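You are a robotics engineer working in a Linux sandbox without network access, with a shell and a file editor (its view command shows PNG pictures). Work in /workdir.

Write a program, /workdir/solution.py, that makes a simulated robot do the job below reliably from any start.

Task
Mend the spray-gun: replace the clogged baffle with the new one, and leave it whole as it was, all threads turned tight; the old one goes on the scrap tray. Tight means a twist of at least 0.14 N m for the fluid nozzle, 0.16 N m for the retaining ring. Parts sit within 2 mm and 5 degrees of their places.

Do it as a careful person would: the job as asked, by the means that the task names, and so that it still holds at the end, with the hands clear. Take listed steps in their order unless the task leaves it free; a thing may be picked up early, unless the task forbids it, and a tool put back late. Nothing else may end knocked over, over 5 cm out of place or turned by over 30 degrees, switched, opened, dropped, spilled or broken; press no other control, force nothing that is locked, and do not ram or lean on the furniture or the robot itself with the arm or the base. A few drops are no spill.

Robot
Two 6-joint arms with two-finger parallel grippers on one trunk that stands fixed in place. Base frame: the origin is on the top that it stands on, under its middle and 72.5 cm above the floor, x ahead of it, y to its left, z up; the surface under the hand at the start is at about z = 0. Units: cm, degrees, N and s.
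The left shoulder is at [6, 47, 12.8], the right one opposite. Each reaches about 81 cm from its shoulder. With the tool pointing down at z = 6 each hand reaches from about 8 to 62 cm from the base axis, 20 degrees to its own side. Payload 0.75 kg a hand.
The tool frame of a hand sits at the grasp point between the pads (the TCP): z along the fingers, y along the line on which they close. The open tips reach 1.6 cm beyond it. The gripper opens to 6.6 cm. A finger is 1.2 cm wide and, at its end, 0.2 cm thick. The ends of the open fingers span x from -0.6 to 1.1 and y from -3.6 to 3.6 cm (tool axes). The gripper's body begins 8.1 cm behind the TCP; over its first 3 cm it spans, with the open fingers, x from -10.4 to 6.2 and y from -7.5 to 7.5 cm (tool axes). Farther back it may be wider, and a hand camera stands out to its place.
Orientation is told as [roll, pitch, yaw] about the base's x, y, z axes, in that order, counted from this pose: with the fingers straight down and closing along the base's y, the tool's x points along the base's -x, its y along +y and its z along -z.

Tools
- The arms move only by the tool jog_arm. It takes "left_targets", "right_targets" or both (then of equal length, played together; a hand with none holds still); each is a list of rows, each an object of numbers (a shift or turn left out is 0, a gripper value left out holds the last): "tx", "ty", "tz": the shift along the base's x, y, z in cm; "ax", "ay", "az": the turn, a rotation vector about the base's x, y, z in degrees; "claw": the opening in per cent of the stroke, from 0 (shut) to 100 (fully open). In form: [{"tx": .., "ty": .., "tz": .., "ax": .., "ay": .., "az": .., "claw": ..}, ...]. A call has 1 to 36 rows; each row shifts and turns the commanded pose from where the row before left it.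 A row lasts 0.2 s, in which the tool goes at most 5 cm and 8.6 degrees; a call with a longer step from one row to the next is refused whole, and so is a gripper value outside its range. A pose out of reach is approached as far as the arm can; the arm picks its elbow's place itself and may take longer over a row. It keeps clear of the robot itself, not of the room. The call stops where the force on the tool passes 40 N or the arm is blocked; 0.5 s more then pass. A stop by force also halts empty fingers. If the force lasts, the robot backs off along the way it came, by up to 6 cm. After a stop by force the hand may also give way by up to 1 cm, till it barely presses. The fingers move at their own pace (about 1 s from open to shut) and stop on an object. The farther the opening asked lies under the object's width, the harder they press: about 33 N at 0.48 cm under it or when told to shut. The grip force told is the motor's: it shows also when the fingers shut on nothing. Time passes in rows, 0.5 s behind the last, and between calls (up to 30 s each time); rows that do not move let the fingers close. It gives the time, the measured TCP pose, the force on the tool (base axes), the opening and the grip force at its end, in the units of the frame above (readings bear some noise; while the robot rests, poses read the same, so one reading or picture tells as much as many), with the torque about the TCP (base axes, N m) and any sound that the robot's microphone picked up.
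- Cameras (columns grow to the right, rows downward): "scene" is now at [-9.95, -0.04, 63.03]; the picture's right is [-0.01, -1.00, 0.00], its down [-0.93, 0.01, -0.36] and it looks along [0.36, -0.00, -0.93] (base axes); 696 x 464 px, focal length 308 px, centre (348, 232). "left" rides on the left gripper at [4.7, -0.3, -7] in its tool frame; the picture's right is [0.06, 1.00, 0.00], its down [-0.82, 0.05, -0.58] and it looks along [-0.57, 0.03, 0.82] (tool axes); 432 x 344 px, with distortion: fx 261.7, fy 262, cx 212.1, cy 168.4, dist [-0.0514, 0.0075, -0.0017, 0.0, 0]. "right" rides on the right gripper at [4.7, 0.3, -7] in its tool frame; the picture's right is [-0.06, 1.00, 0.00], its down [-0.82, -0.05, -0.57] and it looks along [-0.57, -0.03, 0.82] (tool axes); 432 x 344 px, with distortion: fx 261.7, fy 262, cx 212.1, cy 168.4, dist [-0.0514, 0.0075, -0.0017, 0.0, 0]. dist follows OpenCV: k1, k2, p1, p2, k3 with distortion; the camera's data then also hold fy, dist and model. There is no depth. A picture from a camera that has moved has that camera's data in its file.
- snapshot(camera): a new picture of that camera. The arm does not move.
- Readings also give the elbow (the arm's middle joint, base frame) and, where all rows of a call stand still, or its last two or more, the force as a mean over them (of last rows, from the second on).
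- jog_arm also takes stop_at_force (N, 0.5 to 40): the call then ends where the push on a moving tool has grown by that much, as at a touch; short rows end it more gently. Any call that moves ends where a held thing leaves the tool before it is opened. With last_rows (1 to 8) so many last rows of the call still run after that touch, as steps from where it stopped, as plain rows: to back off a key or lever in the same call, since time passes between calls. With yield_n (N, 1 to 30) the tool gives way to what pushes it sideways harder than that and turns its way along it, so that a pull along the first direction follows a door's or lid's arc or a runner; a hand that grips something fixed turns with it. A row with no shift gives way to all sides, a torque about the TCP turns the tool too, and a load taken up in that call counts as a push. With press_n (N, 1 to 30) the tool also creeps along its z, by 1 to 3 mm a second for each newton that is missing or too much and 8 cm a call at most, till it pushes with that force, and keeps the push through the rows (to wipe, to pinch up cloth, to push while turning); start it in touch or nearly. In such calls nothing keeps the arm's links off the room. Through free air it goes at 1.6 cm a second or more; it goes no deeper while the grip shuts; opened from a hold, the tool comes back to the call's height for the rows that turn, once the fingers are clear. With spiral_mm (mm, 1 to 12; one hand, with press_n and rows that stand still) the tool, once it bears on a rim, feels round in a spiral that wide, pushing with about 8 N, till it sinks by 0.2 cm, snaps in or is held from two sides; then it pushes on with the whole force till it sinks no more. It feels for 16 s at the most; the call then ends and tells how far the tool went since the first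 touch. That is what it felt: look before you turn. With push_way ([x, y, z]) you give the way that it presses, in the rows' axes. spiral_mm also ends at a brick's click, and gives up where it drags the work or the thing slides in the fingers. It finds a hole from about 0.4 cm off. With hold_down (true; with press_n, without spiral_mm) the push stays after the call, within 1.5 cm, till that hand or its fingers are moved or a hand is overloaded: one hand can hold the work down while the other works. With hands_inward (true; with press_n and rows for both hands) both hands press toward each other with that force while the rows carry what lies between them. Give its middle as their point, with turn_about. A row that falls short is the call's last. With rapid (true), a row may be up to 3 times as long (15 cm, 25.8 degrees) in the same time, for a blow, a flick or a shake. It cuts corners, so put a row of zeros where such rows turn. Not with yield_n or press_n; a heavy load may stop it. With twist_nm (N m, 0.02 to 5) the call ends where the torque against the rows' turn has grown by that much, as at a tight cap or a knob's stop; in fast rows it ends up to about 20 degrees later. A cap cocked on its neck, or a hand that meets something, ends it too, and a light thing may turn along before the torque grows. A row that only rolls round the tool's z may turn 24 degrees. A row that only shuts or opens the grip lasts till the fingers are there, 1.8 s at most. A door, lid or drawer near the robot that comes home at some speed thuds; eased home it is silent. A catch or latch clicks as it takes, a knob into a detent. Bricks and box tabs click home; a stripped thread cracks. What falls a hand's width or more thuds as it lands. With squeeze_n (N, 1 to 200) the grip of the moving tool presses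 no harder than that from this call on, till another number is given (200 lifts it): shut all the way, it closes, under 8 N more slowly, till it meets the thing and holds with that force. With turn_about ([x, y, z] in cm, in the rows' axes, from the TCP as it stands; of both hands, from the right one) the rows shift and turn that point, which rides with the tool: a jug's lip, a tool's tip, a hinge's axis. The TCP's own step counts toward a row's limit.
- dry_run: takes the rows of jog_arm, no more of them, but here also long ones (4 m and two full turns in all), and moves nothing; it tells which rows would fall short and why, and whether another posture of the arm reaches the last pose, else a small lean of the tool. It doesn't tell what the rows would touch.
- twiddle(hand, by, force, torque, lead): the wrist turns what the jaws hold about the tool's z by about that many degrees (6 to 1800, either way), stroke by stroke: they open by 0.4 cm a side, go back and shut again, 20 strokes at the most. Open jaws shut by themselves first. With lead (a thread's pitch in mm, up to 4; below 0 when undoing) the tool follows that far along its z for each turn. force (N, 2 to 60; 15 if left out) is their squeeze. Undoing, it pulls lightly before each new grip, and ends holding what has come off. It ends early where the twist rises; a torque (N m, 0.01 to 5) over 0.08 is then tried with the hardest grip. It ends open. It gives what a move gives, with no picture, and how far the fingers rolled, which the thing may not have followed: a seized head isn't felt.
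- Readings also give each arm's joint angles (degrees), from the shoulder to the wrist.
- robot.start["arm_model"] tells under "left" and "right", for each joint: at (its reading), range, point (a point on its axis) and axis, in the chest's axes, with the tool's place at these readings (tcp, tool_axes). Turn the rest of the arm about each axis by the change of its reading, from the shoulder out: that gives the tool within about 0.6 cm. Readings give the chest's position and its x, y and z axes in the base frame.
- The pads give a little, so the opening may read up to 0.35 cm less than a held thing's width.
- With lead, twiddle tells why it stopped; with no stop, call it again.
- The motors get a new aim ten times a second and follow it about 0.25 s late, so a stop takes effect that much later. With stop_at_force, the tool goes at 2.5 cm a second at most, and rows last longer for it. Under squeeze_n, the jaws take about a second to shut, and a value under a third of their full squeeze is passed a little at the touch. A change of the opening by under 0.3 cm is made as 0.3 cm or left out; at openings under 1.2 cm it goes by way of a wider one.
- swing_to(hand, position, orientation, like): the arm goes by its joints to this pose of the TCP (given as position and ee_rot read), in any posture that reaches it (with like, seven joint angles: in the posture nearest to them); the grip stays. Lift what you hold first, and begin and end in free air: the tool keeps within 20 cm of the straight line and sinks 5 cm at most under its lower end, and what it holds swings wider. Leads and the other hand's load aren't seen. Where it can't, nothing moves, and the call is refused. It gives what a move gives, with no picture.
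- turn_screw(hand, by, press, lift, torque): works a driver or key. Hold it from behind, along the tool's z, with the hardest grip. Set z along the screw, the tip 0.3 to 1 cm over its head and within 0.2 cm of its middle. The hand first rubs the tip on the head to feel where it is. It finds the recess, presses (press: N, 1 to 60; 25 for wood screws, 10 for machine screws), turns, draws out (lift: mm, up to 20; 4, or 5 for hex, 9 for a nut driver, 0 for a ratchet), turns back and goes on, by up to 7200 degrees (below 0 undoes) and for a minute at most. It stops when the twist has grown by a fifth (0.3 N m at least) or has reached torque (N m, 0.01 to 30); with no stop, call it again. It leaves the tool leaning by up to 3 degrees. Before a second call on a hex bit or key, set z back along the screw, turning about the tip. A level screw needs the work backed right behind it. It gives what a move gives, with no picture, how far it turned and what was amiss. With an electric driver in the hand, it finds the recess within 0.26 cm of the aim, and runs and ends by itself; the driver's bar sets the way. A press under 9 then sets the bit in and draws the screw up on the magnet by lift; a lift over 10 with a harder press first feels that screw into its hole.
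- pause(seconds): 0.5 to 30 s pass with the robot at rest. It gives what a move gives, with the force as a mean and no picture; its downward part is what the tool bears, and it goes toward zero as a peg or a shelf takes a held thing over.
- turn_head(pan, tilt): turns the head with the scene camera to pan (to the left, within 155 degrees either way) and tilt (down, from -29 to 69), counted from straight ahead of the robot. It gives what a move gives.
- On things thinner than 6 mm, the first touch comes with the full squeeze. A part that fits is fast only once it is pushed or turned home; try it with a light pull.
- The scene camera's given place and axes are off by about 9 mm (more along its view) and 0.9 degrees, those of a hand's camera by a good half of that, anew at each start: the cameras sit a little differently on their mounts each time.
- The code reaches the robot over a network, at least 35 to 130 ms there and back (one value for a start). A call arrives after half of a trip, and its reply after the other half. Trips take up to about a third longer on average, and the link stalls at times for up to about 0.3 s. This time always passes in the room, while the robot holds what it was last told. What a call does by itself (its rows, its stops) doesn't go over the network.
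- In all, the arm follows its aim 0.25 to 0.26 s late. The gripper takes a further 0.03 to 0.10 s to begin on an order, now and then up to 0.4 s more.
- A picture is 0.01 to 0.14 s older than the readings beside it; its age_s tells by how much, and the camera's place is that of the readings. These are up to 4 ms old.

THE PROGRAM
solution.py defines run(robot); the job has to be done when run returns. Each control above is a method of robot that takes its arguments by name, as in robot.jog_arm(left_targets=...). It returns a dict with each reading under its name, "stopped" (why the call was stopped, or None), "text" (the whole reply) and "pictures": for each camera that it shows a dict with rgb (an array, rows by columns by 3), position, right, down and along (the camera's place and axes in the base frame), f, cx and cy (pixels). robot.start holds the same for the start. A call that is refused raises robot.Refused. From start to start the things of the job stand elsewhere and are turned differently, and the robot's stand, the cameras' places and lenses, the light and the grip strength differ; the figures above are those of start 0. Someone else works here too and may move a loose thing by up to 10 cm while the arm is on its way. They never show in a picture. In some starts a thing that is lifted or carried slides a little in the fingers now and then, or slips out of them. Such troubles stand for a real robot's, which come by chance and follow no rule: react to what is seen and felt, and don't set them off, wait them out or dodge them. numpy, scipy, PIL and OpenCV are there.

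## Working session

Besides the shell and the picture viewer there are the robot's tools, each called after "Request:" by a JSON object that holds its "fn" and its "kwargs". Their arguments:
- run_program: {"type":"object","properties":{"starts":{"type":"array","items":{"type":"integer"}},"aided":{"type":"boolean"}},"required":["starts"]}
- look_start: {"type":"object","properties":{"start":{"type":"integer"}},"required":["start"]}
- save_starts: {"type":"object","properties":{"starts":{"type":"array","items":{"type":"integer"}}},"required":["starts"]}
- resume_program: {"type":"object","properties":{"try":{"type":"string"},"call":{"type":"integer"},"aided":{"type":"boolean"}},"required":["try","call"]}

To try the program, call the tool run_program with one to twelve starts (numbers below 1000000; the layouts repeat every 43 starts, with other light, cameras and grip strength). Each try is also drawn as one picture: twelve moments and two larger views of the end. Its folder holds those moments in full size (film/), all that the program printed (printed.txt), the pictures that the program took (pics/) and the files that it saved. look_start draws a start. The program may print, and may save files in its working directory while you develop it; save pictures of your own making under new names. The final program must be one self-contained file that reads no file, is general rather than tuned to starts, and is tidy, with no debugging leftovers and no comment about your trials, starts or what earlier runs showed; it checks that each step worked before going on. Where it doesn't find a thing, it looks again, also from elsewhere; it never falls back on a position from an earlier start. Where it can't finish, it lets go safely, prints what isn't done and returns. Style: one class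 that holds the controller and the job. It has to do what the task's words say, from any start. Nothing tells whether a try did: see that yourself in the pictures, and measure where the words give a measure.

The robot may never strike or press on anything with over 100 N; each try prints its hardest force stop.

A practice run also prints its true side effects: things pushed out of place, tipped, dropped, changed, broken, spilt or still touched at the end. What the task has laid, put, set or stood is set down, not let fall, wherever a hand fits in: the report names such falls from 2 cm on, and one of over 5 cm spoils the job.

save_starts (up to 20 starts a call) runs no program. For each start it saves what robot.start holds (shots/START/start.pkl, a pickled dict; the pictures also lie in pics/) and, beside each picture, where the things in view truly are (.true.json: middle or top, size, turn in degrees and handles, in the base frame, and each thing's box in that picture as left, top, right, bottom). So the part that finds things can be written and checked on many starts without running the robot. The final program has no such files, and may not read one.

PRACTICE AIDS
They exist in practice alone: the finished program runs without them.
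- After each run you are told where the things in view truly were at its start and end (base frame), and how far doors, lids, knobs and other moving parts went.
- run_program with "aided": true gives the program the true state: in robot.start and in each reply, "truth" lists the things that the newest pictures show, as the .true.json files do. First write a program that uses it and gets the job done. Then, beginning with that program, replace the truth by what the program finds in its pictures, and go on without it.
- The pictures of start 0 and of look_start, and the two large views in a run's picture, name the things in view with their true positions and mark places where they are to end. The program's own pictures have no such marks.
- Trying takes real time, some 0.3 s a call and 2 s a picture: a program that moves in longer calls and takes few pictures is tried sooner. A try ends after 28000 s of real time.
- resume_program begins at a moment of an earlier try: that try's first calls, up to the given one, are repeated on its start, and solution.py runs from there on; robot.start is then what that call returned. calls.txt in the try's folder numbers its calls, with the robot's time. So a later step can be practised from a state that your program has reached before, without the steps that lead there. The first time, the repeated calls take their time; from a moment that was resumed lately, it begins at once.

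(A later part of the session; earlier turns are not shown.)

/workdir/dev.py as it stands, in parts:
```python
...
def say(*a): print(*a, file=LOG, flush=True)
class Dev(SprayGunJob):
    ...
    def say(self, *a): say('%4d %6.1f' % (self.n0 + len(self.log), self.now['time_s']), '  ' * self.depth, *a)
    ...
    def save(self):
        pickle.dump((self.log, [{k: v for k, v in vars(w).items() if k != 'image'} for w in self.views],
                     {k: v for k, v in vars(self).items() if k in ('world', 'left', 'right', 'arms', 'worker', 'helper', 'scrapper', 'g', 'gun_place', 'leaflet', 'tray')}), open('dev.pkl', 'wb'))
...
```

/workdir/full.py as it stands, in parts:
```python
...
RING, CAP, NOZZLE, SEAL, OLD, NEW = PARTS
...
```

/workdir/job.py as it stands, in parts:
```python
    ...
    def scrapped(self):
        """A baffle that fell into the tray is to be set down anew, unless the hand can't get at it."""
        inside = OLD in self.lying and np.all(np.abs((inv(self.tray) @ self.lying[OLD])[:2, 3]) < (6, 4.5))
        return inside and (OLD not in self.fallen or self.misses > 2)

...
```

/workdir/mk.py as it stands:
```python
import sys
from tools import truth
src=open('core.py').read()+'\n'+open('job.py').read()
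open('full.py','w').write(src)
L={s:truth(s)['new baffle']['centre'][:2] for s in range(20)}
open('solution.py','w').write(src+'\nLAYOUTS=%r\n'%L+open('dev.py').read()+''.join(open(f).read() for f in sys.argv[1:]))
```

Request:
{"fn": "run_program", "kwargs": {"starts": [34,39,32], "aided": true}}

```text
start 34: the program ran to its end; ended at 956 s after 653 calls; force stops 0; side effects: none; picture: runs/032_start34/film.png
truly, at the start (base frame, cm): new baffle middle [33.1, 1.9, 0.6], turned 125.0 degrees; air cap middle [27.0, -6.0, 15.3], turned -90.0 degrees; fluid nozzle middle [27.0, -6.0, 14.8], turned -90.0 degrees; retaining ring middle [27.0, -6.0, 12.7], turned -90.0 degrees; scrap tray middle [9.1, -15.9, 1.4], turned 143.0 degrees; leaflet middle [52.2, -0.3, 13.3], turned -104.0 degrees
truly, at the end (base frame, cm): air cap middle [27.0, -6.0, 15.3], turned -91.0 degrees; retaining ring middle [27.0, -6.0, 12.7], turned 72.0 degrees; clogged baffle middle [9.1, -16.0, 1.0], turned -109.0 degrees; scrap tray middle [9.1, -15.9, 1.4], turned 143.0 degrees
The fluid nozzle is tight: the wrist reads 0.38 N m.
The retaining ring is tight: the wrist reads 0.42 N m.
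The gun is whole again, and the clogged baffle lies on the scrap tray.
end 653 ['new baffle', 'seal ring', 'fluid nozzle', 'air cap', 'retaining ring'] False True

start 39: the program ran to its end; ended at 1012 s after 664 calls; force stops 0; side effects: none; picture: runs/032_start39/film.png
truly, at the start (base frame, cm): new baffle middle [10.0, 7.8, 0.6], turned -43.0 degrees; air cap middle [17.0, -1.0, 15.3], turned -90.0 degrees; retaining ring middle [17.0, -1.0, 12.7], turned -90.0 degrees; scrap tray middle [4.6, -19.6, 1.4], turned 97.0 degrees; leaflet middle [41.1, -5.4, 13.3], turned -80.0 degrees
truly, at the end (base frame, cm): air cap middle [17.0, -1.0, 15.3], turned -90.0 degrees; retaining ring middle [17.0, -1.0, 12.7], turned 73.0 degrees; clogged baffle middle [4.3, -19.6, 1.0], turned -108.0 degrees; scrap tray middle [4.6, -19.6, 1.4], turned 97.0 degrees
The fluid nozzle is tight: the wrist reads 0.36 N m.
The retaining ring is tight: the wrist reads 0.54 N m.
The gun is whole again, and the clogged baffle lies on the scrap tray.
end 664 ['new baffle', 'seal ring', 'fluid nozzle', 'air cap', 'retaining ring'] False True

start 32: the program ran to its end; ended at 935 s after 664 calls; force stops 0; side effects: none; picture: runs/032_start32/film.png
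truly, at the start (base frame, cm): new baffle middle [15.0, 16.2, 0.6], turned -59.0 degrees; air cap middle [17.0, 4.0, 15.3], turned -90.0 degrees; retaining ring middle [17.0, 4.0, 12.7], turned -90.0 degrees; scrap tray middle [10.2, -16.8, 1.4], turned -13.0 degrees; leaflet middle [41.9, -4.6, 13.3], turned -71.0 degrees
truly, at the end (base frame, cm): air cap middle [17.0, 4.0, 15.3], turned -90.0 degrees; fluid nozzle middle [17.0, 4.0, 14.9], turned 107.0 degrees; retaining ring middle [17.0, 4.0, 12.7], turned 104.0 degrees; clogged baffle middle [9.9, -17.1, 1.0], turned -110.0 degrees; scrap tray middle [10.2, -16.8, 1.4], turned -13.0 degrees
The fluid nozzle is tight: the wrist reads 0.33 N m.
The retaining ring is tight: the wrist reads 0.60 N m.
The gun is whole again, and the clogged baffle lies on the scrap tray.
end 664 ['new baffle', 'seal ring', 'fluid nozzle', 'air cap', 'retaining ring'] False True
```

```bash
cd /workdir; grep -v "turn \|trim\|take \|let_go\|comes_free" runs/032_start34/log.txt | cut -c1-235 | head -150
```

```text
layout 18 [27. -6.  0.]
   0    0.0  > begin
   4    4.9    find_gun True [0.9, 0.54]
   5    6.7    > survey
   6    6.7      find_tray True [0.43, 0.89]
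   6    6.7      locate 1 scene new baffle [0.89, 0.88] (array([6.1 , 7.9 , 0.04]), 22, 0) true [6.1 7.9] 0.00 yaw 125.0 tilt 0
   8    8.4    calibrate_mount  -> None p [-4.01 50.45 32.18] zax [-0.2  0.2] yaw -0.2 F [3.6, 0.7, 1.7] Tz -0.03 gap 6.61 0.0
   9    8.4    calibrate_mount  -> None p [ -4.1  -37.69  32.46] zax [0.  0.4] yaw -0.1 F [3.7, 0.3, 1.9] Tz -0.02 gap 6.61 0.1
   9    8.4    > calibrate [((0, 9, 27), -90, 0), ((0, 4, 22.5), -90, 0), ((-4, 0, 23), 0, 0), ((0, -3, 21.5), 80, 0), ((0, 2, 20.5), -90, 0)]
  11   13.1      sight 4 True [0.7] change [ 2.35 -0.3   0.04 -2.49 -1.48 -1.65] at [ 2.38 -9.37 25.9 ]
  13   15.6      sight 5 True [0.7] change [-0.13 -0.09 -0.03 -0.07  0.22 -0.  ] at [-0.11 -4.02 22.36]
  15   19.9      sight 6 True [0.76] change [ 0.12 -0.14  0.1   0.57  0.13 -0.09] at [-3.93 -0.16 22.92]
  17   24.1      sight 7 True [0.76] change [-0.09 -0.14  0.01  0.09 -0.53 -0.03] at [-0.03  2.82 21.44]
  19   31.1      sight 8 True [0.62] change [-0.04  0.13 -0.06 -0.26  0.27  0.11] at [ 0.07 -1.58 20.24]
  19   31.1  > take_off retaining ring
  20   37.9    travel [ 0.04 -0.22 20.  ] 6.25 -> None p [ 0.   -0.38 20.08] zax [ 0.41 -0.05] yaw -80.0 F [-1.0, -3.7, -1.0] Tz -0.02 gap 6.3 0.2
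  21   37.9    sight 9 True [0.71] change [ 0.01 -0.11  0.02  0.07 -0.25 -0.01] at [ 0.01 -0.49 20.1 ]
  23   40.4    sight 10 True [0.61] change [ 0.01 -0.07 -0.07  0.07 -0.13  0.02] at [ 0.08 -0.23 15.82]
  24   42.8    sink_to [ 0.04 -0.22 13.45] -> None p [ 0.02 -0.23 13.64] zax [0.32 0.23] yaw -79.9 F [1.6, 1.4, 2.9] Tz -0.02 gap 6.3 0.1
  85  160.9    hold 11 retaining ring [0.84, 0.84] in hand [ 0.26 -0.02  2.42] ax [0.31 0.27] gap 4.54 est [-0.18 -0.73 19.11] yaw 179.4 true [-0.2 -0.6] 19.00 yaw 82.0 tilt 1
  85  160.9  > park
  85  160.9    > survey
  86  160.9      find_tray True [0.9, 0.9, 0.44, 0.91]
  86  160.9      locate 12 scene new baffle [0.89, 0.89] (array([6.14, 7.9 , 0.  ]), 22, 0) true [6.1 7.9] 0.00 yaw 125.0 tilt 0
  86  160.9    free_spot [0] -> (array([-14.,   4.,   0.]), 90, 0) p [-0.22 -0.44 21.53] zax [-0.51 -0.98] yaw 99.4 F [-4.7, -9.9, -4.4] Tz 0.02 gap 4.54 33.2
  87  167.5    travel [-14.01   4.27   8.42] -> None p [-13.93   4.54   8.71] zax [-0.46  0.01] yaw 90.0 F [1.7, 1.4, 3.1] Tz -0.01 gap 4.54 32.8
  87  167.5    > set_down [-14.   4.   0.] 90
  88  167.5      hold 13 retaining ring [0.92, 0.92] in hand [ 0.26 -0.02  2.42] ax [0.31 0.22] gap 4.54 est [-13.93   4.28   6.29] yaw 171.6 true [-14.    4.3] 6.10 yaw 72.0 tilt 1
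  90  170.8      hold 14 retaining ring [0.93, 0.93] in hand [ 0.26 -0.02  2.41] ax [0.27 0.26] gap 4.54 est [-14.     3.92   2.59] yaw 170.1 true [-14.   4.] 2.50 yaw 72.0 tilt 1
  91  173.3      sink_to [-14.01   4.27   3.31] -> None p [-13.99   4.29   3.29] zax [0.01 0.08] yaw 89.7 F [0.3, 2.7, 2.6] Tz 0.01 gap 4.54 32.6
  97  178.1      lower [-14.01   4.27   0.91] -> True p [-13.95   4.45   2.48] zax [-0.01  0.08] yaw 89.8 F [1.7, 4.4, 12.3] Tz -0.04 gap 4.54 32.7
 102  182.7      locate 15 right retaining ring [0.7] (array([-13.89,   4.04,  -0.11]), 169, 0) true [-14.   4.] 0.00 yaw 72.0 tilt 0
 102  182.7  > take_off air cap
 103  186.4    travel [ 0.    0.22 20.  ] 4.56 -> None p [ 0.14  0.3  20.21] zax [-0.05 -0.15] yaw 90.1 F [-4.0, -7.2, -2.5] Tz 0.0 gap 4.54 0.0
 104  186.4    sight 16 True [0.68] change [-0.    0.24  0.09 -0.4   0.3   0.07] at [ 0.14  0.54 20.3 ]
 106  188.1    sight 17 True [0.67] change [-0.01  0.04 -0.02 -0.17  0.11  0.04] at [ 0.1   0.3  18.64]
 107  190.3    sink_to [ 0.    0.22 16.65] -> None p [ 0.05  0.21 16.81] zax [-0.08  0.01] yaw 90.0 F [5.1, 9.6, 3.0] Tz -0.02 gap 4.54 0.0
 116  198.9    hold 18 air cap [0.62, 0.62] in hand [ 0.06 -0.04  2.84] ax [0.49 0.1 ] gap 2.88 est [-0.03  0.06 18.67] yaw 5.1 true [-0.1 -0.2] 18.70 yaw -85.0 tilt 0
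 116  198.9  > park
 116  198.9    > survey
 117  198.9      find_tray True [0.9, 0.9, 0.42, 0.9]
 117  198.9      locate 19 scene new baffle [0.9, 0.89] (array([6.14, 7.89, 0.  ]), 22, 0) true [6.1 7.9] 0.00 yaw 125.0 tilt 0
 117  198.9      locate 19 scene retaining ring [0.85] (array([-14.02,   4.12,  -0.18]), 169, 0) true [-14.   4.] 0.00 yaw 72.0 tilt 0
 117  198.9    free_spot [0] -> (array([ 10., -22.,   0.]), 90, 0) p [-0.03  0.12 21.51] zax [-0.59 -0.02] yaw 90.0 F [-4.1, -8.5, -6.0] Tz -0.03 gap 2.88 32.8
 118  206.1    travel [  9.97 -21.92   8.84] -> None p [ 10.12 -21.75   9.35] zax [ 0.37 -0.34] yaw 90.2 F [1.9, 0.5, 3.1] Tz 0.03 gap 2.88 33.1
 118  206.1    > set_down [ 10. -22.   0.] 90
 119  206.1      hold 20 air cap [0.63, 0.62] in hand [ 0.05 -0.04  2.82] ax [0.94 0.13] gap 2.88 est [ 10.18 -21.81   6.53] yaw 4.8 true [ 10.2 -22.1] 6.50 yaw -85.0 tilt 1
 121  209.3      hold 21 air cap [0.67, 0.67] in hand [ 0.03 -0.04  2.86] ax [0.83 0.05] gap 2.88 est [ 10.01 -22.     2.51] yaw 4.7 true [ 10.  -22.3] 2.50 yaw -85.0 tilt 1
 122  211.6      sink_to [  9.96 -21.93   3.76] -> None p [ 10.01 -21.85   3.8 ] zax [-0.32 -0.68] yaw 90.1 F [1.2, 1.1, 3.0] Tz 0.02 gap 2.88 32.7
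 128  216.6      lower [  9.96 -21.93   1.36] -> True p [  9.98 -21.95   2.78] zax [-0.02 -0.83] yaw 89.7 F [-1.8, -0.7, 10.1] Tz 0.03 gap 2.88 33.1
 133  220.9      locate 22 right air cap [0.64, 0.57, 0.55] (array([ 10.07, -22.06,  -0.17]), 6, 0) true [ 10.1 -22.3] 0.00 yaw -85.0 tilt 0
 133  220.9  > take_off fluid nozzle
 134  225.4    travel [-0.04  0.22 20.  ] 3.66 -> None p [ 0.01  0.28 20.56] zax [0.11 0.8 ] yaw 100.1 F [3.1, 6.0, 3.1] Tz 0.02 gap 3.67 0.0
 135  225.4    sight 23 True [0.66] change [-0.    0.01 -0.09  0.01  0.07 -0.07] at [ 0.01  0.29 20.48]
 137  227.1    sight 24 True [0.63] change [ 0.01  0.01 -0.08  0.1   0.01  0.03] at [-0.01  0.28 17.5 ]
 137  227.1    centre [0.62] [-0.   -0.13 -0.03]
 138  234.7    travel [ 0.04 -0.22 20.  ] 3.66 -> None p [ 0.17 -0.32 19.57] zax [ 0.13 -0.5 ] yaw -80.1 F [1.5, 1.6, -1.4] Tz -0.03 gap 3.67 0.1
 141  238.0    sink_to [ 0.04 -0.22 15.95] -> None p [-0.08 -0.18 16.1 ] zax [-0.02  0.19] yaw -80.0 F [0.6, 2.0, 3.1] Tz 0.01 gap 3.67 0.0
 201  351.2    hold 26 fluid nozzle [0.44, 0.45] in hand [ 0.23 -0.02  1.9 ] ax [-0.08  0.1 ] gap 1.96 est [-0.15 -0.65 19.39] yaw 178.9 true [-0.2 -0.7] 19.40 yaw 76.0 tilt 1
 201  351.2  > park
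 201  351.2    > survey
 202  351.2      find_tray True [0.91, 0.9, 0.43, 0.9]
 202  351.2      locate 27 scene new baffle [0.89, 0.89] (array([6.14, 7.9 , 0.  ]), 22, 0) true [6.1 7.9] 0.00 yaw 125.0 tilt 0
 202  351.2      locate 27 scene retaining ring [0.83] (array([-14.02,   4.11,  -0.18]), 169, 0) true [-14.   4.] 0.00 yaw 72.0 tilt 0
 202  351.2      locate 27 scene air cap [0.74, 0.74, 0.67] (array([ 10.13, -22.31,  -0.13]), 4, 0) true [ 10.1 -22.3] 0.00 yaw -85.0 tilt 0
 202  351.2    free_spot [0] -> (array([  2., -29.,   0.]), 90, 0) p [-0.2  -0.39 21.28] zax [-0.3  -1.29] yaw 99.5 F [-4.0, -8.5, -5.1] Tz 0.04 gap 1.96 32.7
 203  359.0    travel [  1.99 -28.78   7.9 ] -> None p [  2.05 -28.74   8.51] zax [0.36 0.36] yaw 90.4 F [1.1, 0.8, 3.7] Tz 0.02 gap 1.96 33.1
 203  359.0    > set_down [  2. -29.   0.] 90
 204  359.0      hold 28 fluid nozzle [0.57, 0.59] in hand [ 0.27 -0.02  2.11] ax [0.18 0.15] gap 1.96 est [  2.08 -29.     6.4 ] yaw 170.3 true [  2.1 -29.1] 6.30 yaw 67.0 tilt 1
 206  361.8      hold 29 fluid nozzle [0.61, 0.61] in hand [ 0.25 -0.02  2.15] ax [0.05 0.14] gap 1.96 est [  2.14 -28.95   2.45] yaw 169.9 true [  2.2 -29. ] 2.40 yaw 67.0 tilt 1
 207  363.9      sink_to [  1.98 -28.75   3.05] -> None p [  2.   -28.83   3.02] zax [-0.52 -0.3 ] yaw 89.8 F [-0.1, 1.0, 3.7] Tz 0.0 gap 1.96 33.4
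 213  368.7      lower [  1.98 -28.75   0.65] -> True p [  2.   -28.7    2.14] zax [ 0.26 -0.12] yaw 89.9 F [-2.7, -2.6, 18.2] Tz -0.02 gap 1.96 32.3
 218  373.1      locate 30 right fluid nozzle [0.69] (array([  2.11, -28.92,  -0.22]), 172, 0) true [  2.2 -29. ] 0.00 yaw 67.0 tilt 0
 218  373.1  > take_off seal ring
 219  376.9    travel [ 0.    0.22 20.  ] 4.6 -> None p [ 0.26  0.22 20.51] zax [0.14 0.53] yaw 89.7 F [3.6, 6.2, 2.9] Tz 0.02 gap 4.54 0.0
 222  379.9    sink_to [ 0.    0.22 15.05] -> None p [ 0.03  0.14 14.84] zax [-0.25 -0.58] yaw 90.1 F [5.3, 7.7, 2.2] Tz 0.02 gap 4.54 0.1
 227  385.7    hold 32 seal ring [0.9, 0.91] in hand [ 0.16 -0.01  1.74] ax [0.7 0.3] gap 2.97 est [-0.19 -0.27 19.31] yaw -3.3 true [-0.2 -0.3] 19.40 yaw -89.0 tilt 1
 227  385.7  > park
 227  385.7    > survey
 228  385.7      find_tray True [0.9, 0.9, 0.42, 0.9]
 228  385.7      locate 33 scene new baffle [0.9, 0.89] (array([6.13, 7.89, 0.  ]), 22, 0) true [6.1 7.9] 0.00 yaw 125.0 tilt 0
 228  385.7      locate 33 scene retaining ring [0.83] (array([-14.02,   4.11,  -0.18]), 169, 0) true [-14.   4.] 0.00 yaw 72.0 tilt 0
 228  385.7      locate 33 scene air cap [0.78, 0.72, 0.65] (array([  9.96, -22.27,  -0.16]), 51, 0) true [ 10.1 -22.3] 0.00 yaw -85.0 tilt 0
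 228  385.7      locate 33 scene fluid nozzle [0.53, 0.51] (array([  2.39, -29.35,  -0.11]), 172, 0) true [  2.2 -29. ] 0.00 yaw 67.0 tilt 0
 228  385.7    free_spot [0] -> (array([ 14., -29.,   0.]), 90, 0) p [-0.18 -0.07 21.04] zax [-0.59 -1.59] yaw 89.8 F [-4.2, -9.6, -5.1] Tz 0.0 gap 2.97 33.1
 229  393.9    travel [ 14.   -28.82   7.74] -> None p [ 13.95 -28.68   7.88] zax [-0.01 -0.59] yaw 90.3 F [1.0, 1.2, 3.2] Tz 0.03 gap 2.97 33.2
 229  393.9    > set_down [ 14. -29.   0.] 90
 230  393.9      hold 34 seal ring [0.93, 0.93] in hand [ 0.13 -0.01  1.76] ax [0.69 0.31] gap 2.97 est [ 13.97 -28.83   6.12] yaw -4.9 true [ 14. -29.] 6.20 yaw -89.0 tilt 1
 232  396.5      hold 35 seal ring [0.93, 0.93] in hand [ 0.13 -0.01  1.76] ax [0.8  0.36] gap 2.97 est [ 14.06 -29.06   2.51] yaw -7.1 true [ 14.1 -29.2] 2.60 yaw -89.0 tilt 1
 233  398.5      sink_to [ 14.   -28.84   2.66] -> None p [ 13.96 -28.89   2.67] zax [-0.33 -1.11] yaw 89.8 F [2.2, 0.6, 2.8] Tz 0.0 gap 2.97 32.8
 239  403.3      lower [ 14.   -28.84   0.26] -> True p [ 13.99 -28.84   1.67] zax [-0.37 -0.77] yaw 90.2 F [0.4, 0.0, 12.5] Tz 0.07 gap 2.97 33.2
 244  407.7      locate 36 right seal ring [0.87] (array([ 13.94, -29.05,  -0.19]), -4, 0) true [ 14.  -29.2] 0.00 yaw -89.0 tilt 0
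 245  409.0  > take_off_baffle
 245  409.0    > take_off clogged baffle -80 10
 246  412.6      travel [ 0.02  0.09 20.  ] 4.9 -> None p [ 0.14  0.12 20.08] zax [1.75 9.88] yaw 80.2 F [1.2, 0.8, 2.7] Tz -0.01 gap 4.87 0.0
 249  415.8      sink_to [ 0.02  0.09 14.12] -> None p [-0.05  0.11 14.13] zax [1.64 9.74] yaw 79.9 F [1.6, 1.0, 3.3] Tz 0.04 gap 4.87 0.0
 255  421.0      > take_deeper
 260  425.5        lower [ 0.01  0.02 13.35] 0.15 -> False p [ 0.01  0.08 13.55] zax [ 1.9 10.2] yaw 79.8 F [4.9, 9.2, 3.5] Tz 0.02 gap 3.53 0.0
 267  433.4      hold 38 clogged baffle [0.88, 0.89] in hand [ 0.33 -0.01  2.05] ax [-10.14   0.47] gap 3.22 est [-0.07  0.13 18.94] yaw 1.5 true [-0.1  0. ] 19.00 yaw -90.0 tilt 1
 267  433.4  > scrap
 267  433.4    > survey
 268  433.4      find_tray True [0.9, 0.9, 0.41, 0.9]
 268  433.4      locate 39 scene new baffle [0.9, 0.89] (array([6.14, 7.9 , 0.  ]), 22, 0) true [6.1 7.9] 0.00 yaw 125.0 tilt 0
 268  433.4      locate 39 scene retaining ring [0.86] (array([-14.03,   4.11,  -0.18]), 169, 0) true [-14.   4.] 0.00 yaw 72.0 tilt 0
 268  433.4      locate 39 scene air cap [0.73, 0.73, 0.66] (array([ 10.11, -22.31,  -0.13]), 4, 0) true [ 10.1 -22.3] 0.00 yaw -85.0 tilt 0
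 268  433.4      locate 39 scene fluid nozzle [0.46, 0.46] (array([  2.42, -29.26,  -0.12]), 172, 0) true [  2.2 -29. ] 0.00 yaw 67.0 tilt 0
 268  433.4      locate 39 scene seal ring [0.92] (array([ 14.2 , -29.51,  -0.08]), -4, 0) true [ 14.  -29.2] 0.00 yaw -89.0 tilt 0
 269  438.7    travel [-15.6   -5.59  18.  ] -> None p [-15.55  -5.54  18.34] zax [-0.1   0.62] yaw 60.0 F [0.2, 1.7, 3.7] Tz 0.0 gap 3.22 32.6
 270  438.7    hold 40 clogged baffle [0.78, 0.79] in hand [ 0.34 -0.02  2.05] ax [-10.03   0.57] gap 3.22 est [-15.7   -5.82  16.29] yaw -17.1 true [-15.7  -5.7] 16.00 yaw -109.0 tilt 10
 270  438.7    find_tray True [0.84, 0.84, 0.65, 0.83]
 271  442.2    travel [-17.85 -10.15   8.07] -> None p [-17.93 -10.13   8.42] zax [4.61 9.56] yaw 60.1 F [0.5, 7.2, -0.5] Tz -0.02 gap 3.22 32.6
 271  442.2    > set_down [-17.84 -10.13   0.4 ] 60
 272  442.2      hold 41 clogged baffle [0.84, 0.85] in hand [ 0.34 -0.01  2.04] ax [-9.78  0.54] gap 3.22 est [-17.92 -10.08   6.35] yaw -17.4 true [-18.  -10.1] 6.40 yaw -109.0 tilt 1
 274  445.2      hold 42 clogged baffle [0.84, 0.85] in hand [ 0.33 -0.02  2.05] ax [-9.76  0.74] gap 3.22 est [-17.77 -10.06   2.88] yaw -16.3 true [-17.8 -10. ] 3.00 yaw -109.0 tilt 1
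 275  447.2      sink_to [-17.84 -10.15   3.38] -> None p [-17.85 -10.15   3.33] zax [4.08 8.81] yaw 60.0 F [0.7, 1.3, 2.8] Tz -0.01 gap 3.22 33.0
 281  452.0      lower [-17.84 -10.15   0.98] -> True p [-17.83  -9.99   2.39] zax [4.29 9.25] yaw 59.9 F [-1.7, 1.0, 14.0] Tz -0.06 gap 3.22 33.4
 286  456.4      locate 43 right clogged baffle [0.65] (array([-17.93, -10.15,   0.31]), -19, 0) true [-17.9 -10. ] 0.40 yaw -109.0 tilt 0
 287  460.6    travel [ -3.91 -37.61  30.  ] -> None p [ -3.8  -37.41  29.93] zax [-0.09  0.21] yaw -0.1 F [-3.3, 0.5, -5.6] Tz -0.02 gap 4.82 0.1
 287  460.6  > survey
 288  460.6    find_tray True [0.9, 0.9, 0.42, 0.9]
 288  460.6    locate 44 scene new baffle [0.89, 0.89] (array([6.14, 7.9 , 0.  ]), 22, 0) true [6.1 7.9] 0.00 yaw 125.0 tilt 0
 288  460.6    locate 44 scene retaining ring [0.83] (array([-14.02,   4.11,  -0.18]), 169, 0) true [-14.   4.] 0.00 yaw 72.0 tilt 0
 288  460.6    locate 44 scene air cap [0.77, 0.75, 0.66] (array([ 10.09, -22.3 ,  -0.13]), 4, 0) true [ 10.1 -22.3] 0.00 yaw -85.0 tilt 0
 288  460.6    locate 44 scene fluid nozzle [0.5, 0.36] (array([  2.41, -29.31,  -0.12]), 172, 0) true [  2.2 -29. ] 0.00 yaw 67.0 tilt 0
 288  460.6    locate 44 scene seal ring [0.92] (array([ 14.21, -29.51,  -0.08]), -4, 0) true [ 14.  -29.2] 0.00 yaw -89.0 tilt 0
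 288  460.6    locate 44 scene clogged baffle [0.84] (array([-18.04, -10.1 ,   0.29]), -18, 0) true [-17.9 -10. ] 0.40 yaw -109.0 tilt 0
 288  460.6  > fetch new baffle
 288  460.6    best_grasp new baffle -> (np.float64(75.0), 0) p [ -3.8  -37.41  29.93] zax [-0.09  0.21] yaw -0.1 F [-3.3, 0.5, -5.6] Tz -0.02 gap 4.82 0.1
 288  460.6    > pick_up new baffle (np.float64(75.0), 0)
 289  470.2      travel [ 6.15  8.11 10.  ] 5.2 -> None p [ 6.29  8.17 10.23] zax [ 0.31 -0.15] yaw 75.2 F [5.3, 8.5, 2.1] Tz 0.01 gap 5.21 0.0
 290  470.2      locate 45 right new baffle [0.88, 0.87] (array([6.07, 7.86, 0.01]), 35, 0) true [6.1 7.9] 0.00 yaw 125.0 tilt 0
 292  473.3      locate 46 right new baffle [0.72, 0.72] (array([ 6.04,  7.86, -0.11]), 35, 0) true [6.1 7.9] 0.00 yaw 125.0 tilt 0
 293  475.7      sink_to [6.1  8.08 2.44] -> None p [5.97 8.02 2.05] zax [-0.43 -0.47] yaw 75.2 F [-0.5, -2.4, 1.8] Tz 0.0 gap 5.21 0.1
 294  475.7      locate 47 right new baffle [0.68, 0.68] (array([ 6.05,  7.87, -0.09]), 35, 0) true [6.1 7.9] 0.00 yaw 125.0 tilt 0
 298  480.4      lower [6.11 8.09 1.91] -> False p [6.08 8.04 1.67] zax [-0.12 -0.01] yaw 74.9 F [7.3, 12.6, 1.0] Tz 0.0 gap 5.21 0.0
 302  484.2      hold 48 new baffle [0.52, 0.53] in hand [ 0.18 -0.01  1.77] ax [0.69 0.14] gap 3.22 est [5.88 7.77 3.99] yaw 34.3 true [5.9 7.7] 4.10 yaw 124.0 tilt 1
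 303  487.3  > put_on
 304  491.1    travel [ 0.01  0.2  21.5 ] -> None p [ 0.1   0.07 22.08] zax [ 0.2  -0.35] yaw 85.3 F [-4.1, -9.5, -4.5] Tz 0.03 gap 3.22 33.5
 305  491.1    hold 49 new baffle [0.46, 0.47] in hand [ 0.19 -0.02  1.76] ax [0.79 0.24] gap 3.22 est [ 0.11 -0.13 20.31] yaw 44.8 true [ 0.1 -0.2] 20.40 yaw 135.0 tilt 1
 307  494.0    hold 50 new baffle [0.46, 0.47] in hand [ 0.19 -0.01  1.76] ax [0.82 0.22] gap 3.22 est [ 0.02  0.24 16.58] yaw 45.4 true [0.  0.2] 16.60 yaw 135.0 tilt 1
 308  496.8    sink_to [ 0.01  0.21 16.86] -> None p [ 0.02  0.29 16.55] zax [-0.3  -0.63] yaw 85.4 F [1.5, 1.6, 2.4] Tz 0.0 gap 3.22 32.5
 309  496.8    hold 51 new baffle [0.49, 0.49] in hand [ 0.19 -0.01  1.77] ax [0.76 0.18] gap 3.22 est [ 0.01  0.08 14.79] yaw 45.0 true [0.  0.1] 14.90 yaw 135.0 tilt 1
 316  503.8    dip 0.4 -> None p [ 0.03  0.2  16.47] zax [-0.32 -1.13] yaw 85.5 F [-1.9, -3.1, 0.0] Tz 0.01 gap 3.22 33.2
 333  517.4    lower [ 0.03  0.19 12.96] -> True p [ 0.01  0.17 13.49] zax [-0.11 -0.32] yaw 85.4 F [2.3, 4.5, 12.9] Tz 0.08 gap 3.22 33.2
 334  517.4  placed new baffle False 0 true [ 0.  -0.1] 11.80 yaw 134.0 tilt 0 | cap true [ 10.1 -22.3] 0.00 yaw -85.0 tilt 0
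 337  521.7  > survey
 338  521.7    find_tray True [0.9, 0.9, 0.41, 0.9]
 338  521.7    locate 52 scene retaining ring [0.84] (array([-14.02,   4.12,  -0.17]), 169, 0) true [-14.   4.] 0.00 yaw 72.0 tilt 0
 338  521.7    locate 52 scene air cap [0.76, 0.72, 0.67] (array([  9.95, -22.27,  -0.17]), 52, 0) true [ 10.1 -22.3] 0.00 yaw -85.0 tilt 0
 338  521.7    locate 52 scene fluid nozzle [0.44, 0.41] (array([  2.42, -29.25,  -0.12]), 172, 0) true [  2.2 -29. ] 0.00 yaw 67.0 tilt 0
```

View /workdir/runs/032_start34/film.png

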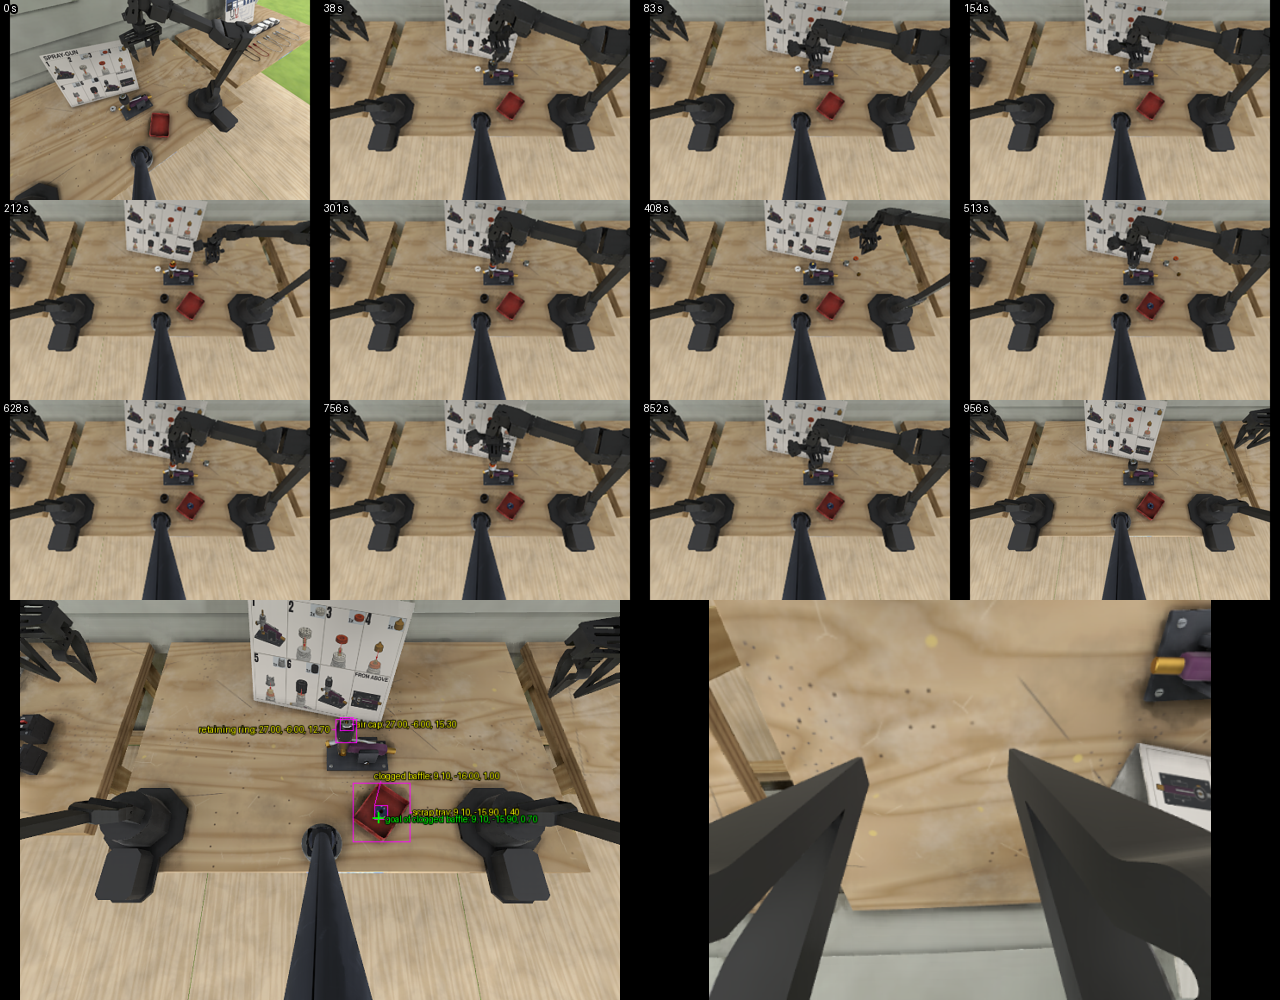

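```bash
cd /workdir; for r in 032_start34 032_start39; do echo == $r; awk '/placed fluid nozzle/{f=1} f' runs/$r/log.txt | grep "turn \|placed\|cap_turn\|dip\|lower" | awk '{ if ($3=="turn") {for(i=1;i<=NF;i++) if($i=="Tz") printf "%s:%s(%s) ", $5,$(i+1),$(i+3)} else print "\n" substr($0,1,150)}'; done; grep "calibrate_mount\|best_grasp\|free_spot" runs/032_start39/log.txt runs/032_start32/log.txt| cut -c1-170
```

```text
== 032_start34

 409  600.4  placed fluid nozzle True 1080 true [0. 0.] 14.20 yaw 67.0 tilt 0 | cap true [ 10.1 -22.3] 0.00 yaw -85.0 tilt 0
-80:0.03(1.96) 
 417  611.5  placed fluid nozzle True 900 true [0. 0.] 14.20 yaw -104.0 tilt 0 | cap true [ 10.1 -22.3] 0.00 yaw -85.0 tilt 0
-80:0.01(1.93) 
 426  628.1  placed fluid nozzle True 720 true [0. 0.] 14.10 yaw 77.0 tilt 0 | cap true [ 10.1 -22.3] 0.00 yaw -85.0 tilt 0
-80:0.05(1.96) 
 433  642.6  placed fluid nozzle True 540 true [0. 0.] 14.00 yaw -103.0 tilt 0 | cap true [ 10.1 -22.3] 0.00 yaw -85.0 tilt 0
-80:0.11(1.96) 
 440  657.1  placed fluid nozzle True 360 true [0. 0.] 14.00 yaw 77.0 tilt 0 | cap true [ 10.1 -22.3] 0.00 yaw -85.0 tilt 0
-80:0.07(1.96) 
 448  672.9  placed fluid nozzle True 180 true [0. 0.] 13.90 yaw -103.0 tilt 0 | cap true [ 10.1 -22.3] 0.00 yaw -85.0 tilt 0
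-8.0:0.09(1.93) -16.0:0.02(1.93) -24.0:0.03(1.93) -32.0:0.08(1.93) -40.0:0.02(1.93) -48.0:0.04(1.93) -56.0:0.03(1.93) -64.0:0.07(1.93) -72.0:0.02(1.93) -80.0:-0.01(1.93) 
 464  696.8  placed fluid nozzle True 0 true [0. 0.] 13.80 yaw 78.0 tilt 0 | cap true [ 10.1 -22.3] 0.00 yaw -85.0 tilt 0
92:0.16(1.93) 84:0.4(1.96) 81.5:0.41(1.96) 79.0:0.53(1.96) 
 477  713.6  placed fluid nozzle False -21 true [0. 0.] 13.80 yaw 61.0 tilt 0 | cap true [ 10.1 -22.3] 0.00 yaw -85.0 tilt 0

 491  734.7      lower [ 10.   -21.89   2.39] -> False p [ 10.03 -21.94   2.4 ] zax [-0.2  -0.01] yaw 96.0 F [-4.1, -3.1, 0.4] Tz 0.0 gap 4.87 0.1

 509  755.6    dip 0.4 -> None p [ 0.02  0.29 17.84] zax [-0.12 -0.89] yaw 90.3 F [-2.4, -4.3, 0.6] Tz 0.03 gap 2.88 32.6

 519  763.6    lower [ 0.03  0.29 15.79] -> True p [ 0.02  0.28 16.12] zax [-0.36 -0.4 ] yaw 90.5 F [2.1, 4.7, 14.8] Tz 0.04 gap 2.88 32.8

 520  763.6  placed air cap False 0 true [ 0.  -0.1] 13.80 yaw -91.0 tilt 0 | cap true [ 0.  -0.1] 13.80 yaw -91.0 tilt 0

 532  778.8      lower [-13.96   4.2    2.47] -> False p [-13.96   4.17   2.52] zax [-0.09 -0.01] yaw 90.2 F [0.1, -6.5, 0.7] Tz 0.04 gap 6.58 0.2

 566  813.5    lower [-0.02  0.23 13.34] -> True p [-0.03  0.24 13.85] zax [0.12 0.35] yaw 90.0 F [2.1, 2.3, 14.4] Tz 0.05 gap 4.54 32.3

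 567  813.5  placed retaining ring True 1080 true [0. 0.] 11.40 yaw 72.0 tilt 0 | cap true [0. 0.] 13.80 yaw -91.0 tilt 0
-80:0.08(4.68) 
 575  825.4  placed retaining ring True 900 true [0. 0.] 11.30 yaw -108.0 tilt 0 | cap true [0. 0.] 13.80 yaw -91.0 tilt 0
-80:0.06(4.68) 
 584  842.3  placed retaining ring True 720 true [0. 0.] 11.20 yaw 71.0 tilt 0 | cap true [0. 0.] 13.80 yaw -91.0 tilt 0
-80:0.05(4.68) 
 592  858.1  placed retaining ring True 540 true [0. 0.] 11.10 yaw -109.0 tilt 0 | cap true [0. 0.] 13.80 yaw -91.0 tilt 0
-80:0.03(4.68) 
 604  884.6      cap_turn 84 -0.2 [0.57, 0.62, 0.81, 0.81, 0.81, 0.58, 0.58] true [0. 0.] 13.80 yaw -91.0 tilt 0

 605  884.6  placed retaining ring True 360 true [0. 0.] 11.00 yaw 72.0 tilt 0 | cap true [0. 0.] 13.80 yaw -91.0 tilt 0
-80:0.03(4.68) 
 614  900.0  placed retaining ring True 180 true [0. 0.] 10.90 yaw -109.0 tilt 0 | cap true [0. 0.] 13.80 yaw -91.0 tilt 0
-8.0:0.08(4.68) -16.0:0.09(4.68) -24.0:0.05(4.68) -32.0:0.08(4.68) -40.0:0.02(4.68) -48.0:0.1(4.68) -56.0:0.13(4.68) -64.0:0.24(4.68) -66.5:0.27(4.68) -69.0:0.27(4.68) -71.5:0.32(4.68) -74.0:0.33(4.68) -76.5:0.3(4.68) -79.0:0.32(4.68) -80.0:0.36(4.68) 
 637  930.8  placed retaining ring True 0 true [0. 0.] 10.80 yaw 72.0 tilt 0 | cap true [0. 0.] 13.80 yaw -91.0 tilt 0
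92:0.41(4.65) 
 645  942.5  placed retaining ring False -8 true [0. 0.] 10.80 yaw 72.0 tilt 0 | cap true [0. 0.] 13.80 yaw -91.0 tilt 0

 652  949.8    cap_turn 87 -0.3 [0.55, 0.6, 0.74, 0.75, 0.75, 0.56, 0.55] true [0. 0.] 13.80 yaw -91.0 tilt 0
== 032_start39

 410  625.9  placed fluid nozzle True 1080 true [0. 0.] 14.20 yaw 67.0 tilt 0 | cap true [ 9.7 -8.3] 0.00 yaw 1.0 tilt 0
-80:0.0(1.95) 
 419  638.7  placed fluid nozzle True 900 true [0. 0.] 14.20 yaw -104.0 tilt 0 | cap true [ 9.7 -8.3] 0.00 yaw 1.0 tilt 0
-80:0.01(1.95) 
 426  653.8  placed fluid nozzle True 720 true [0. 0.] 14.10 yaw 77.0 tilt 0 | cap true [ 9.7 -8.3] 0.00 yaw 1.0 tilt 0
-80:0.0(1.95) 
 433  668.8  placed fluid nozzle True 540 true [0. 0.] 14.00 yaw -103.0 tilt 0 | cap true [ 9.7 -8.3] 0.00 yaw 1.0 tilt 0
-80:0.07(1.95) 
 440  684.0  placed fluid nozzle True 360 true [0. 0.] 14.00 yaw 77.0 tilt 0 | cap true [ 9.7 -8.3] 0.00 yaw 1.0 tilt 0
-80:0.02(1.95) 
 447  699.0  placed fluid nozzle True 180 true [0. 0.] 13.90 yaw -103.0 tilt 0 | cap true [ 9.7 -8.3] 0.00 yaw 1.0 tilt 0
-8.0:0.08(1.95) -16.0:0.06(1.95) -24.0:0.06(1.95) -32.0:0.08(1.95) -40.0:0.0(1.95) -48.0:-0.01(1.95) -56.0:0.03(1.95) -64.0:0.01(1.95) -72.0:0.04(1.95) -80.0:0.0(1.95) 
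 464  724.0  placed fluid nozzle True 0 true [0. 0.] 13.80 yaw 77.0 tilt 0 | cap true [ 9.7 -8.3] 0.00 yaw 1.0 tilt 0
92:0.2(1.95) 89.5:0.23(1.95) 87.0:0.33(1.95) 84.5:0.35(1.95) 82.0:0.43(1.95) 79.5:0.52(1.98) 
 480  744.2  placed fluid nozzle False -21 true [0. 0.] 13.80 yaw 62.0 tilt 0 | cap true [ 9.7 -8.3] 0.00 yaw 1.0 tilt 0

 493  771.9      lower [ 9.76 -8.19  2.55] -> False p [ 9.72 -8.2   2.49] zax [ 0.01 -0.25] yaw -177.9 F [1.7, 2.1, 1.7] Tz -0.04 gap 4.87 0.0

 509  793.2    dip 0.4 -> None p [-0.02  0.36 17.96] zax [-0.45 -1.5 ] yaw 90.5 F [-0.4, -0.3, 1.4] Tz -0.01 gap 2.88 33.1

 520  802.5    lower [-0.04  0.37 15.79] -> True p [-0.08  0.39 16.2 ] zax [-0.07 -1.64] yaw 90.5 F [0.9, 2.9, 10.3] Tz -0.02 gap 2.88 33.0

 521  802.5  placed air cap False 0 true [-0.1  0.1] 13.80 yaw -90.0 tilt 0 | cap true [-0.1  0.1] 13.80 yaw -90.0 tilt 0

 534  820.2      lower [  9.89 -21.77   2.65] -> False p [  9.93 -21.81   2.68] zax [-0.09 -0.07] yaw 90.1 F [0.5, 0.0, 2.3] Tz 0.03 gap 6.57 0.0

 576  864.2    lower [-0.    0.21 13.31] -> True p [ 0.03  0.2  14.05] zax [0.09 0.25] yaw 90.0 F [0.5, 2.1, 8.1] Tz 0.01 gap 4.53 33.1

 577  864.2  placed retaining ring True 1080 true [0. 0.] 11.60 yaw 73.0 tilt 0 | cap true [-0.1  0. ] 13.80 yaw -90.0 tilt 0
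-80:0.06(4.68) 
 586  877.0  placed retaining ring True 900 true [0. 0.] 11.30 yaw -106.0 tilt 0 | cap true [0. 0.] 13.80 yaw -90.0 tilt 0
-80:0.0(4.68) 
 594  893.3  placed retaining ring True 720 true [0. 0.] 11.20 yaw 73.0 tilt 0 | cap true [0. 0.] 13.80 yaw -90.0 tilt 0
-80:0.02(4.68) 
 601  908.8  placed retaining ring True 540 true [0. 0.] 11.10 yaw -107.0 tilt 0 | cap true [0. 0.] 13.80 yaw -90.0 tilt 0
-80:0.05(4.68) 
 613  936.0      cap_turn 84 1.3 [0.63, 0.67, 0.79, 0.79, 0.79, 0.65, 0.64] true [0. 0.] 13.80 yaw -90.0 tilt 0

 614  936.0  placed retaining ring True 360 true [0. 0.] 11.00 yaw 73.0 tilt 0 | cap true [0. 0.] 13.80 yaw -90.0 tilt 0
-80:0.02(4.68) 
 623  952.0  placed retaining ring True 180 true [0. 0.] 10.90 yaw -107.0 tilt 0 | cap true [0. 0.] 13.80 yaw -90.0 tilt 0
-8.0:0.04(4.68) -16.0:0.03(4.68) -24.0:0.01(4.68) -32.0:0.03(4.68) -40.0:0.02(4.68) -48.0:0.04(4.68) -56.0:0.06(4.68) -64.0:0.21(4.68) -66.5:0.21(4.68) -69.0:0.26(4.68) -71.5:0.31(4.68) -74.0:0.35(4.68) -76.5:0.34(4.68) -79.0:0.35(4.68) -80.0:0.33(4.68) 
 644  982.1  placed retaining ring True 0 true [0. 0.] 10.80 yaw 74.0 tilt 0 | cap true [0. 0.] 13.80 yaw -90.0 tilt 0
92:0.26(4.62) 89.5:0.53(4.56) 
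 656  997.8  placed retaining ring False -11 true [0. 0.] 10.80 yaw 73.0 tilt 0 | cap true [0. 0.] 13.80 yaw -90.0 tilt 0

 663 1005.4    cap_turn 87 0.7 [0.58, 0.61, 0.75, 0.76, 0.76, 0.6, 0.58] true [0. 0.] 13.80 yaw -90.0 tilt 0
runs/032_start39/log.txt:   8    8.9    calibrate_mount  -> None p [ 7.33 44.27 32.1 ] zax [-0.2  0.1] yaw -0.1 F [3.4, 0.6, 2.2] Tz -0.01 gap 6.6 0.0
runs/032_start39/log.txt:   9    8.9    calibrate_mount  -> None p [  7.25 -43.81  32.45] zax [0.1 0.2] yaw 0.0 F [3.3, 1.2, 3.2] Tz 0.0 gap 6.6 0.0
runs/032_start39/log.txt:  93  170.8    free_spot [0] -> (array([ 10., -22.,   0.]), 90, 0) p [-0.11 -0.62 21.36] zax [-0.07 -0.35] yaw 99.6 F [-1.4, -9.9, -4.4] Tz 0.01 
runs/032_start39/log.txt: 122  208.9    free_spot [0] -> (array([10., -8.,  0.]), 180, 0) p [-0.07  0.17 21.31] zax [-0.25 -0.5 ] yaw 90.3 F [-1.7, -10.1, -4.7] Tz 0.0 ga
runs/032_start39/log.txt: 211  370.9    free_spot [0] -> (array([ 12., -30.,   0.]), 90, 0) p [-0.13 -0.16 21.37] zax [-0.88 -0.21] yaw 99.2 F [-2.7, -10.7, -5.2] Tz 0.03
runs/032_start39/log.txt: 236  406.5    free_spot [0] -> (array([-26., -16.,   0.]), 45, 0) p [-0.05  0.12 21.02] zax [-0.31 -1.33] yaw 90.5 F [-2.3, -9.9, -4.4] Tz 0.01 
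runs/032_start39/log.txt: 291  480.2    best_grasp new baffle -> (np.float64(90.0), 0) p [  7.25 -43.44  29.83] zax [-0.28  0.05] yaw -0.0 F [-3.6, 0.3, -6.4] Tz 0.0 gap 
runs/032_start39/log.txt: 334  538.2    best_grasp seal ring -> (np.float64(90.0), 0) p [-0.17  0.22 21.62] zax [ 0.76 -0.96] yaw 88.0 F [-2.0, -11.0, -4.8] Tz -0.04 gap 
runs/032_start39/log.txt: 382  591.6    best_grasp fluid nozzle -> (np.float64(90.0), 0) p [-0.14  0.37 21.34] zax [-0.32  0.44] yaw 89.9 F [-2.4, -10.0, -5.6] Tz 0.03 ga
runs/032_start39/log.txt: 484  748.3    best_grasp air cap -> (np.float64(181.91416614072045), 0) p [ 0.    0.51 21.43] zax [-0.02  0.66] yaw 80.8 F [-2.2, -10.5, -5.9] T
runs/032_start39/log.txt: 525  806.9    best_grasp retaining ring -> (np.float64(90.0), 0) p [-0.02  0.31 21.59] zax [-0.17 -1.32] yaw 90.9 F [-2.3, -11.4, -5.7] Tz 0.03 
runs/032_start32/log.txt:   8   10.8    calibrate_mount  -> None p [ 7.23 39.69 32.56] zax [-0.1 -0.2] yaw 0.1 F [3.0, -0.7, 2.4] Tz 0.01 gap 6.6 0.0
runs/032_start32/log.txt:  12   15.9    calibrate_mount  -> None p [  7.55 -48.61  30.01] zax [ 0.3 -0.2] yaw 0.1 F [3.8, -0.2, 2.6] Tz 0.01 gap 6.6 0.0
runs/032_start32/log.txt:  77  141.8    free_spot [0] -> (array([-14.,  13.,   0.]), -90, 0) p [ 0.15 -0.05 21.25] zax [1.16 0.44] yaw 79.5 F [-1.3, 7.5, -4.1] Tz -0.04 g
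runs/032_start32/log.txt: 105  181.9    free_spot [0] -> (array([ 6., 20.,  0.]), -90, 0) p [-0.21 -0.06 21.1 ] zax [-0.05  1.18] yaw -90.2 F [-2.2, 8.2, -4.6] Tz -0.01 g
runs/032_start32/log.txt: 181  307.5    free_spot [0] -> (array([-26.,  12.,   0.]), -90, 0) p [ 0.01 -0.25 21.38] zax [ 0.06 -0.26] yaw 78.8 F [-1.1, 9.0, -4.0] Tz 0.02 
runs/032_start32/log.txt: 209  347.1    free_spot [0] -> (array([14., 26.,  0.]), -90, 0) p [-0.25 -0.02 21.32] zax [-0.24  0.48] yaw -90.0 F [-2.1, 9.6, -3.1] Tz 0.01 ga
runs/032_start32/log.txt: 275  429.7    best_grasp new baffle -> (np.float64(-90.0), 15) p [ 7.26 39.54 30.61] zax [ 1.11 -0.19] yaw 0.5 F [1.3, -1.3, -0.4] Tz 0.0 gap 4.
runs/032_start32/log.txt: 331  488.5    best_grasp seal ring -> (np.float64(-90.0), 0) p [-0.11 -0.08 21.25] zax [  4.22 -14.51] yaw -76.0 F [-0.7, 0.7, -3.2] Tz -0.02 ga
runs/032_start32/log.txt: 376  534.5    best_grasp fluid nozzle -> (np.float64(-90.0), 0) p [-0.14 -0.1  21.4 ] zax [ 0.15 -0.04] yaw -90.1 F [-2.7, 8.7, -4.5] Tz -0.02 g
runs/032_start32/log.txt: 477  681.7    best_grasp air cap -> (np.float64(-89.93319886524367), 0) p [-0.21 -0.31 21.54] zax [0.3  0.08] yaw -97.7 F [-1.2, 7.4, -3.8] Tz -
runs/032_start32/log.txt: 526  734.8    best_grasp retaining ring -> (np.float64(-90.0), 0) p [-0.12 -0.44 21.69] zax [0.69 0.16] yaw -96.9 F [-1.5, 9.2, -4.1] Tz 0.02 ga
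```

```bash
cd /workdir; cat > x4.py <<'E'

class Forced(Dev):
    moved_new = False
    def best_grasp(self, arm, name):
        if name == NEW and arm is self.worker and not self.moved_new and not self.bad_mount: return None
        return super().best_grasp(arm, name)
    def park(self, arm):
        new = arm.held == NEW
        super().park(arm)
        self.moved_new |= new
    @property
    def bad_mount(self): return norm(self.g[:2] - (17, 4)) < 1
    def calibrate_mount(self, arm):
        if self.bad_mount and arm is self.right: return
        super().calibrate_mount(arm)
def run(robot):
    J = Forced(robot)
    say('layout', J.layout, J.g)
    try:
        J.run(); print('end', len(J.log), J.fitted, J.loose, J.scrapped())
    except Exception as e:
        say(traceback.format_exc()); print('crashed', len(J.log), repr(e))
    finally: J.save()
E
python3 mk.py x4.py; python3 -c "import solution"
```

```text
(no output)
```

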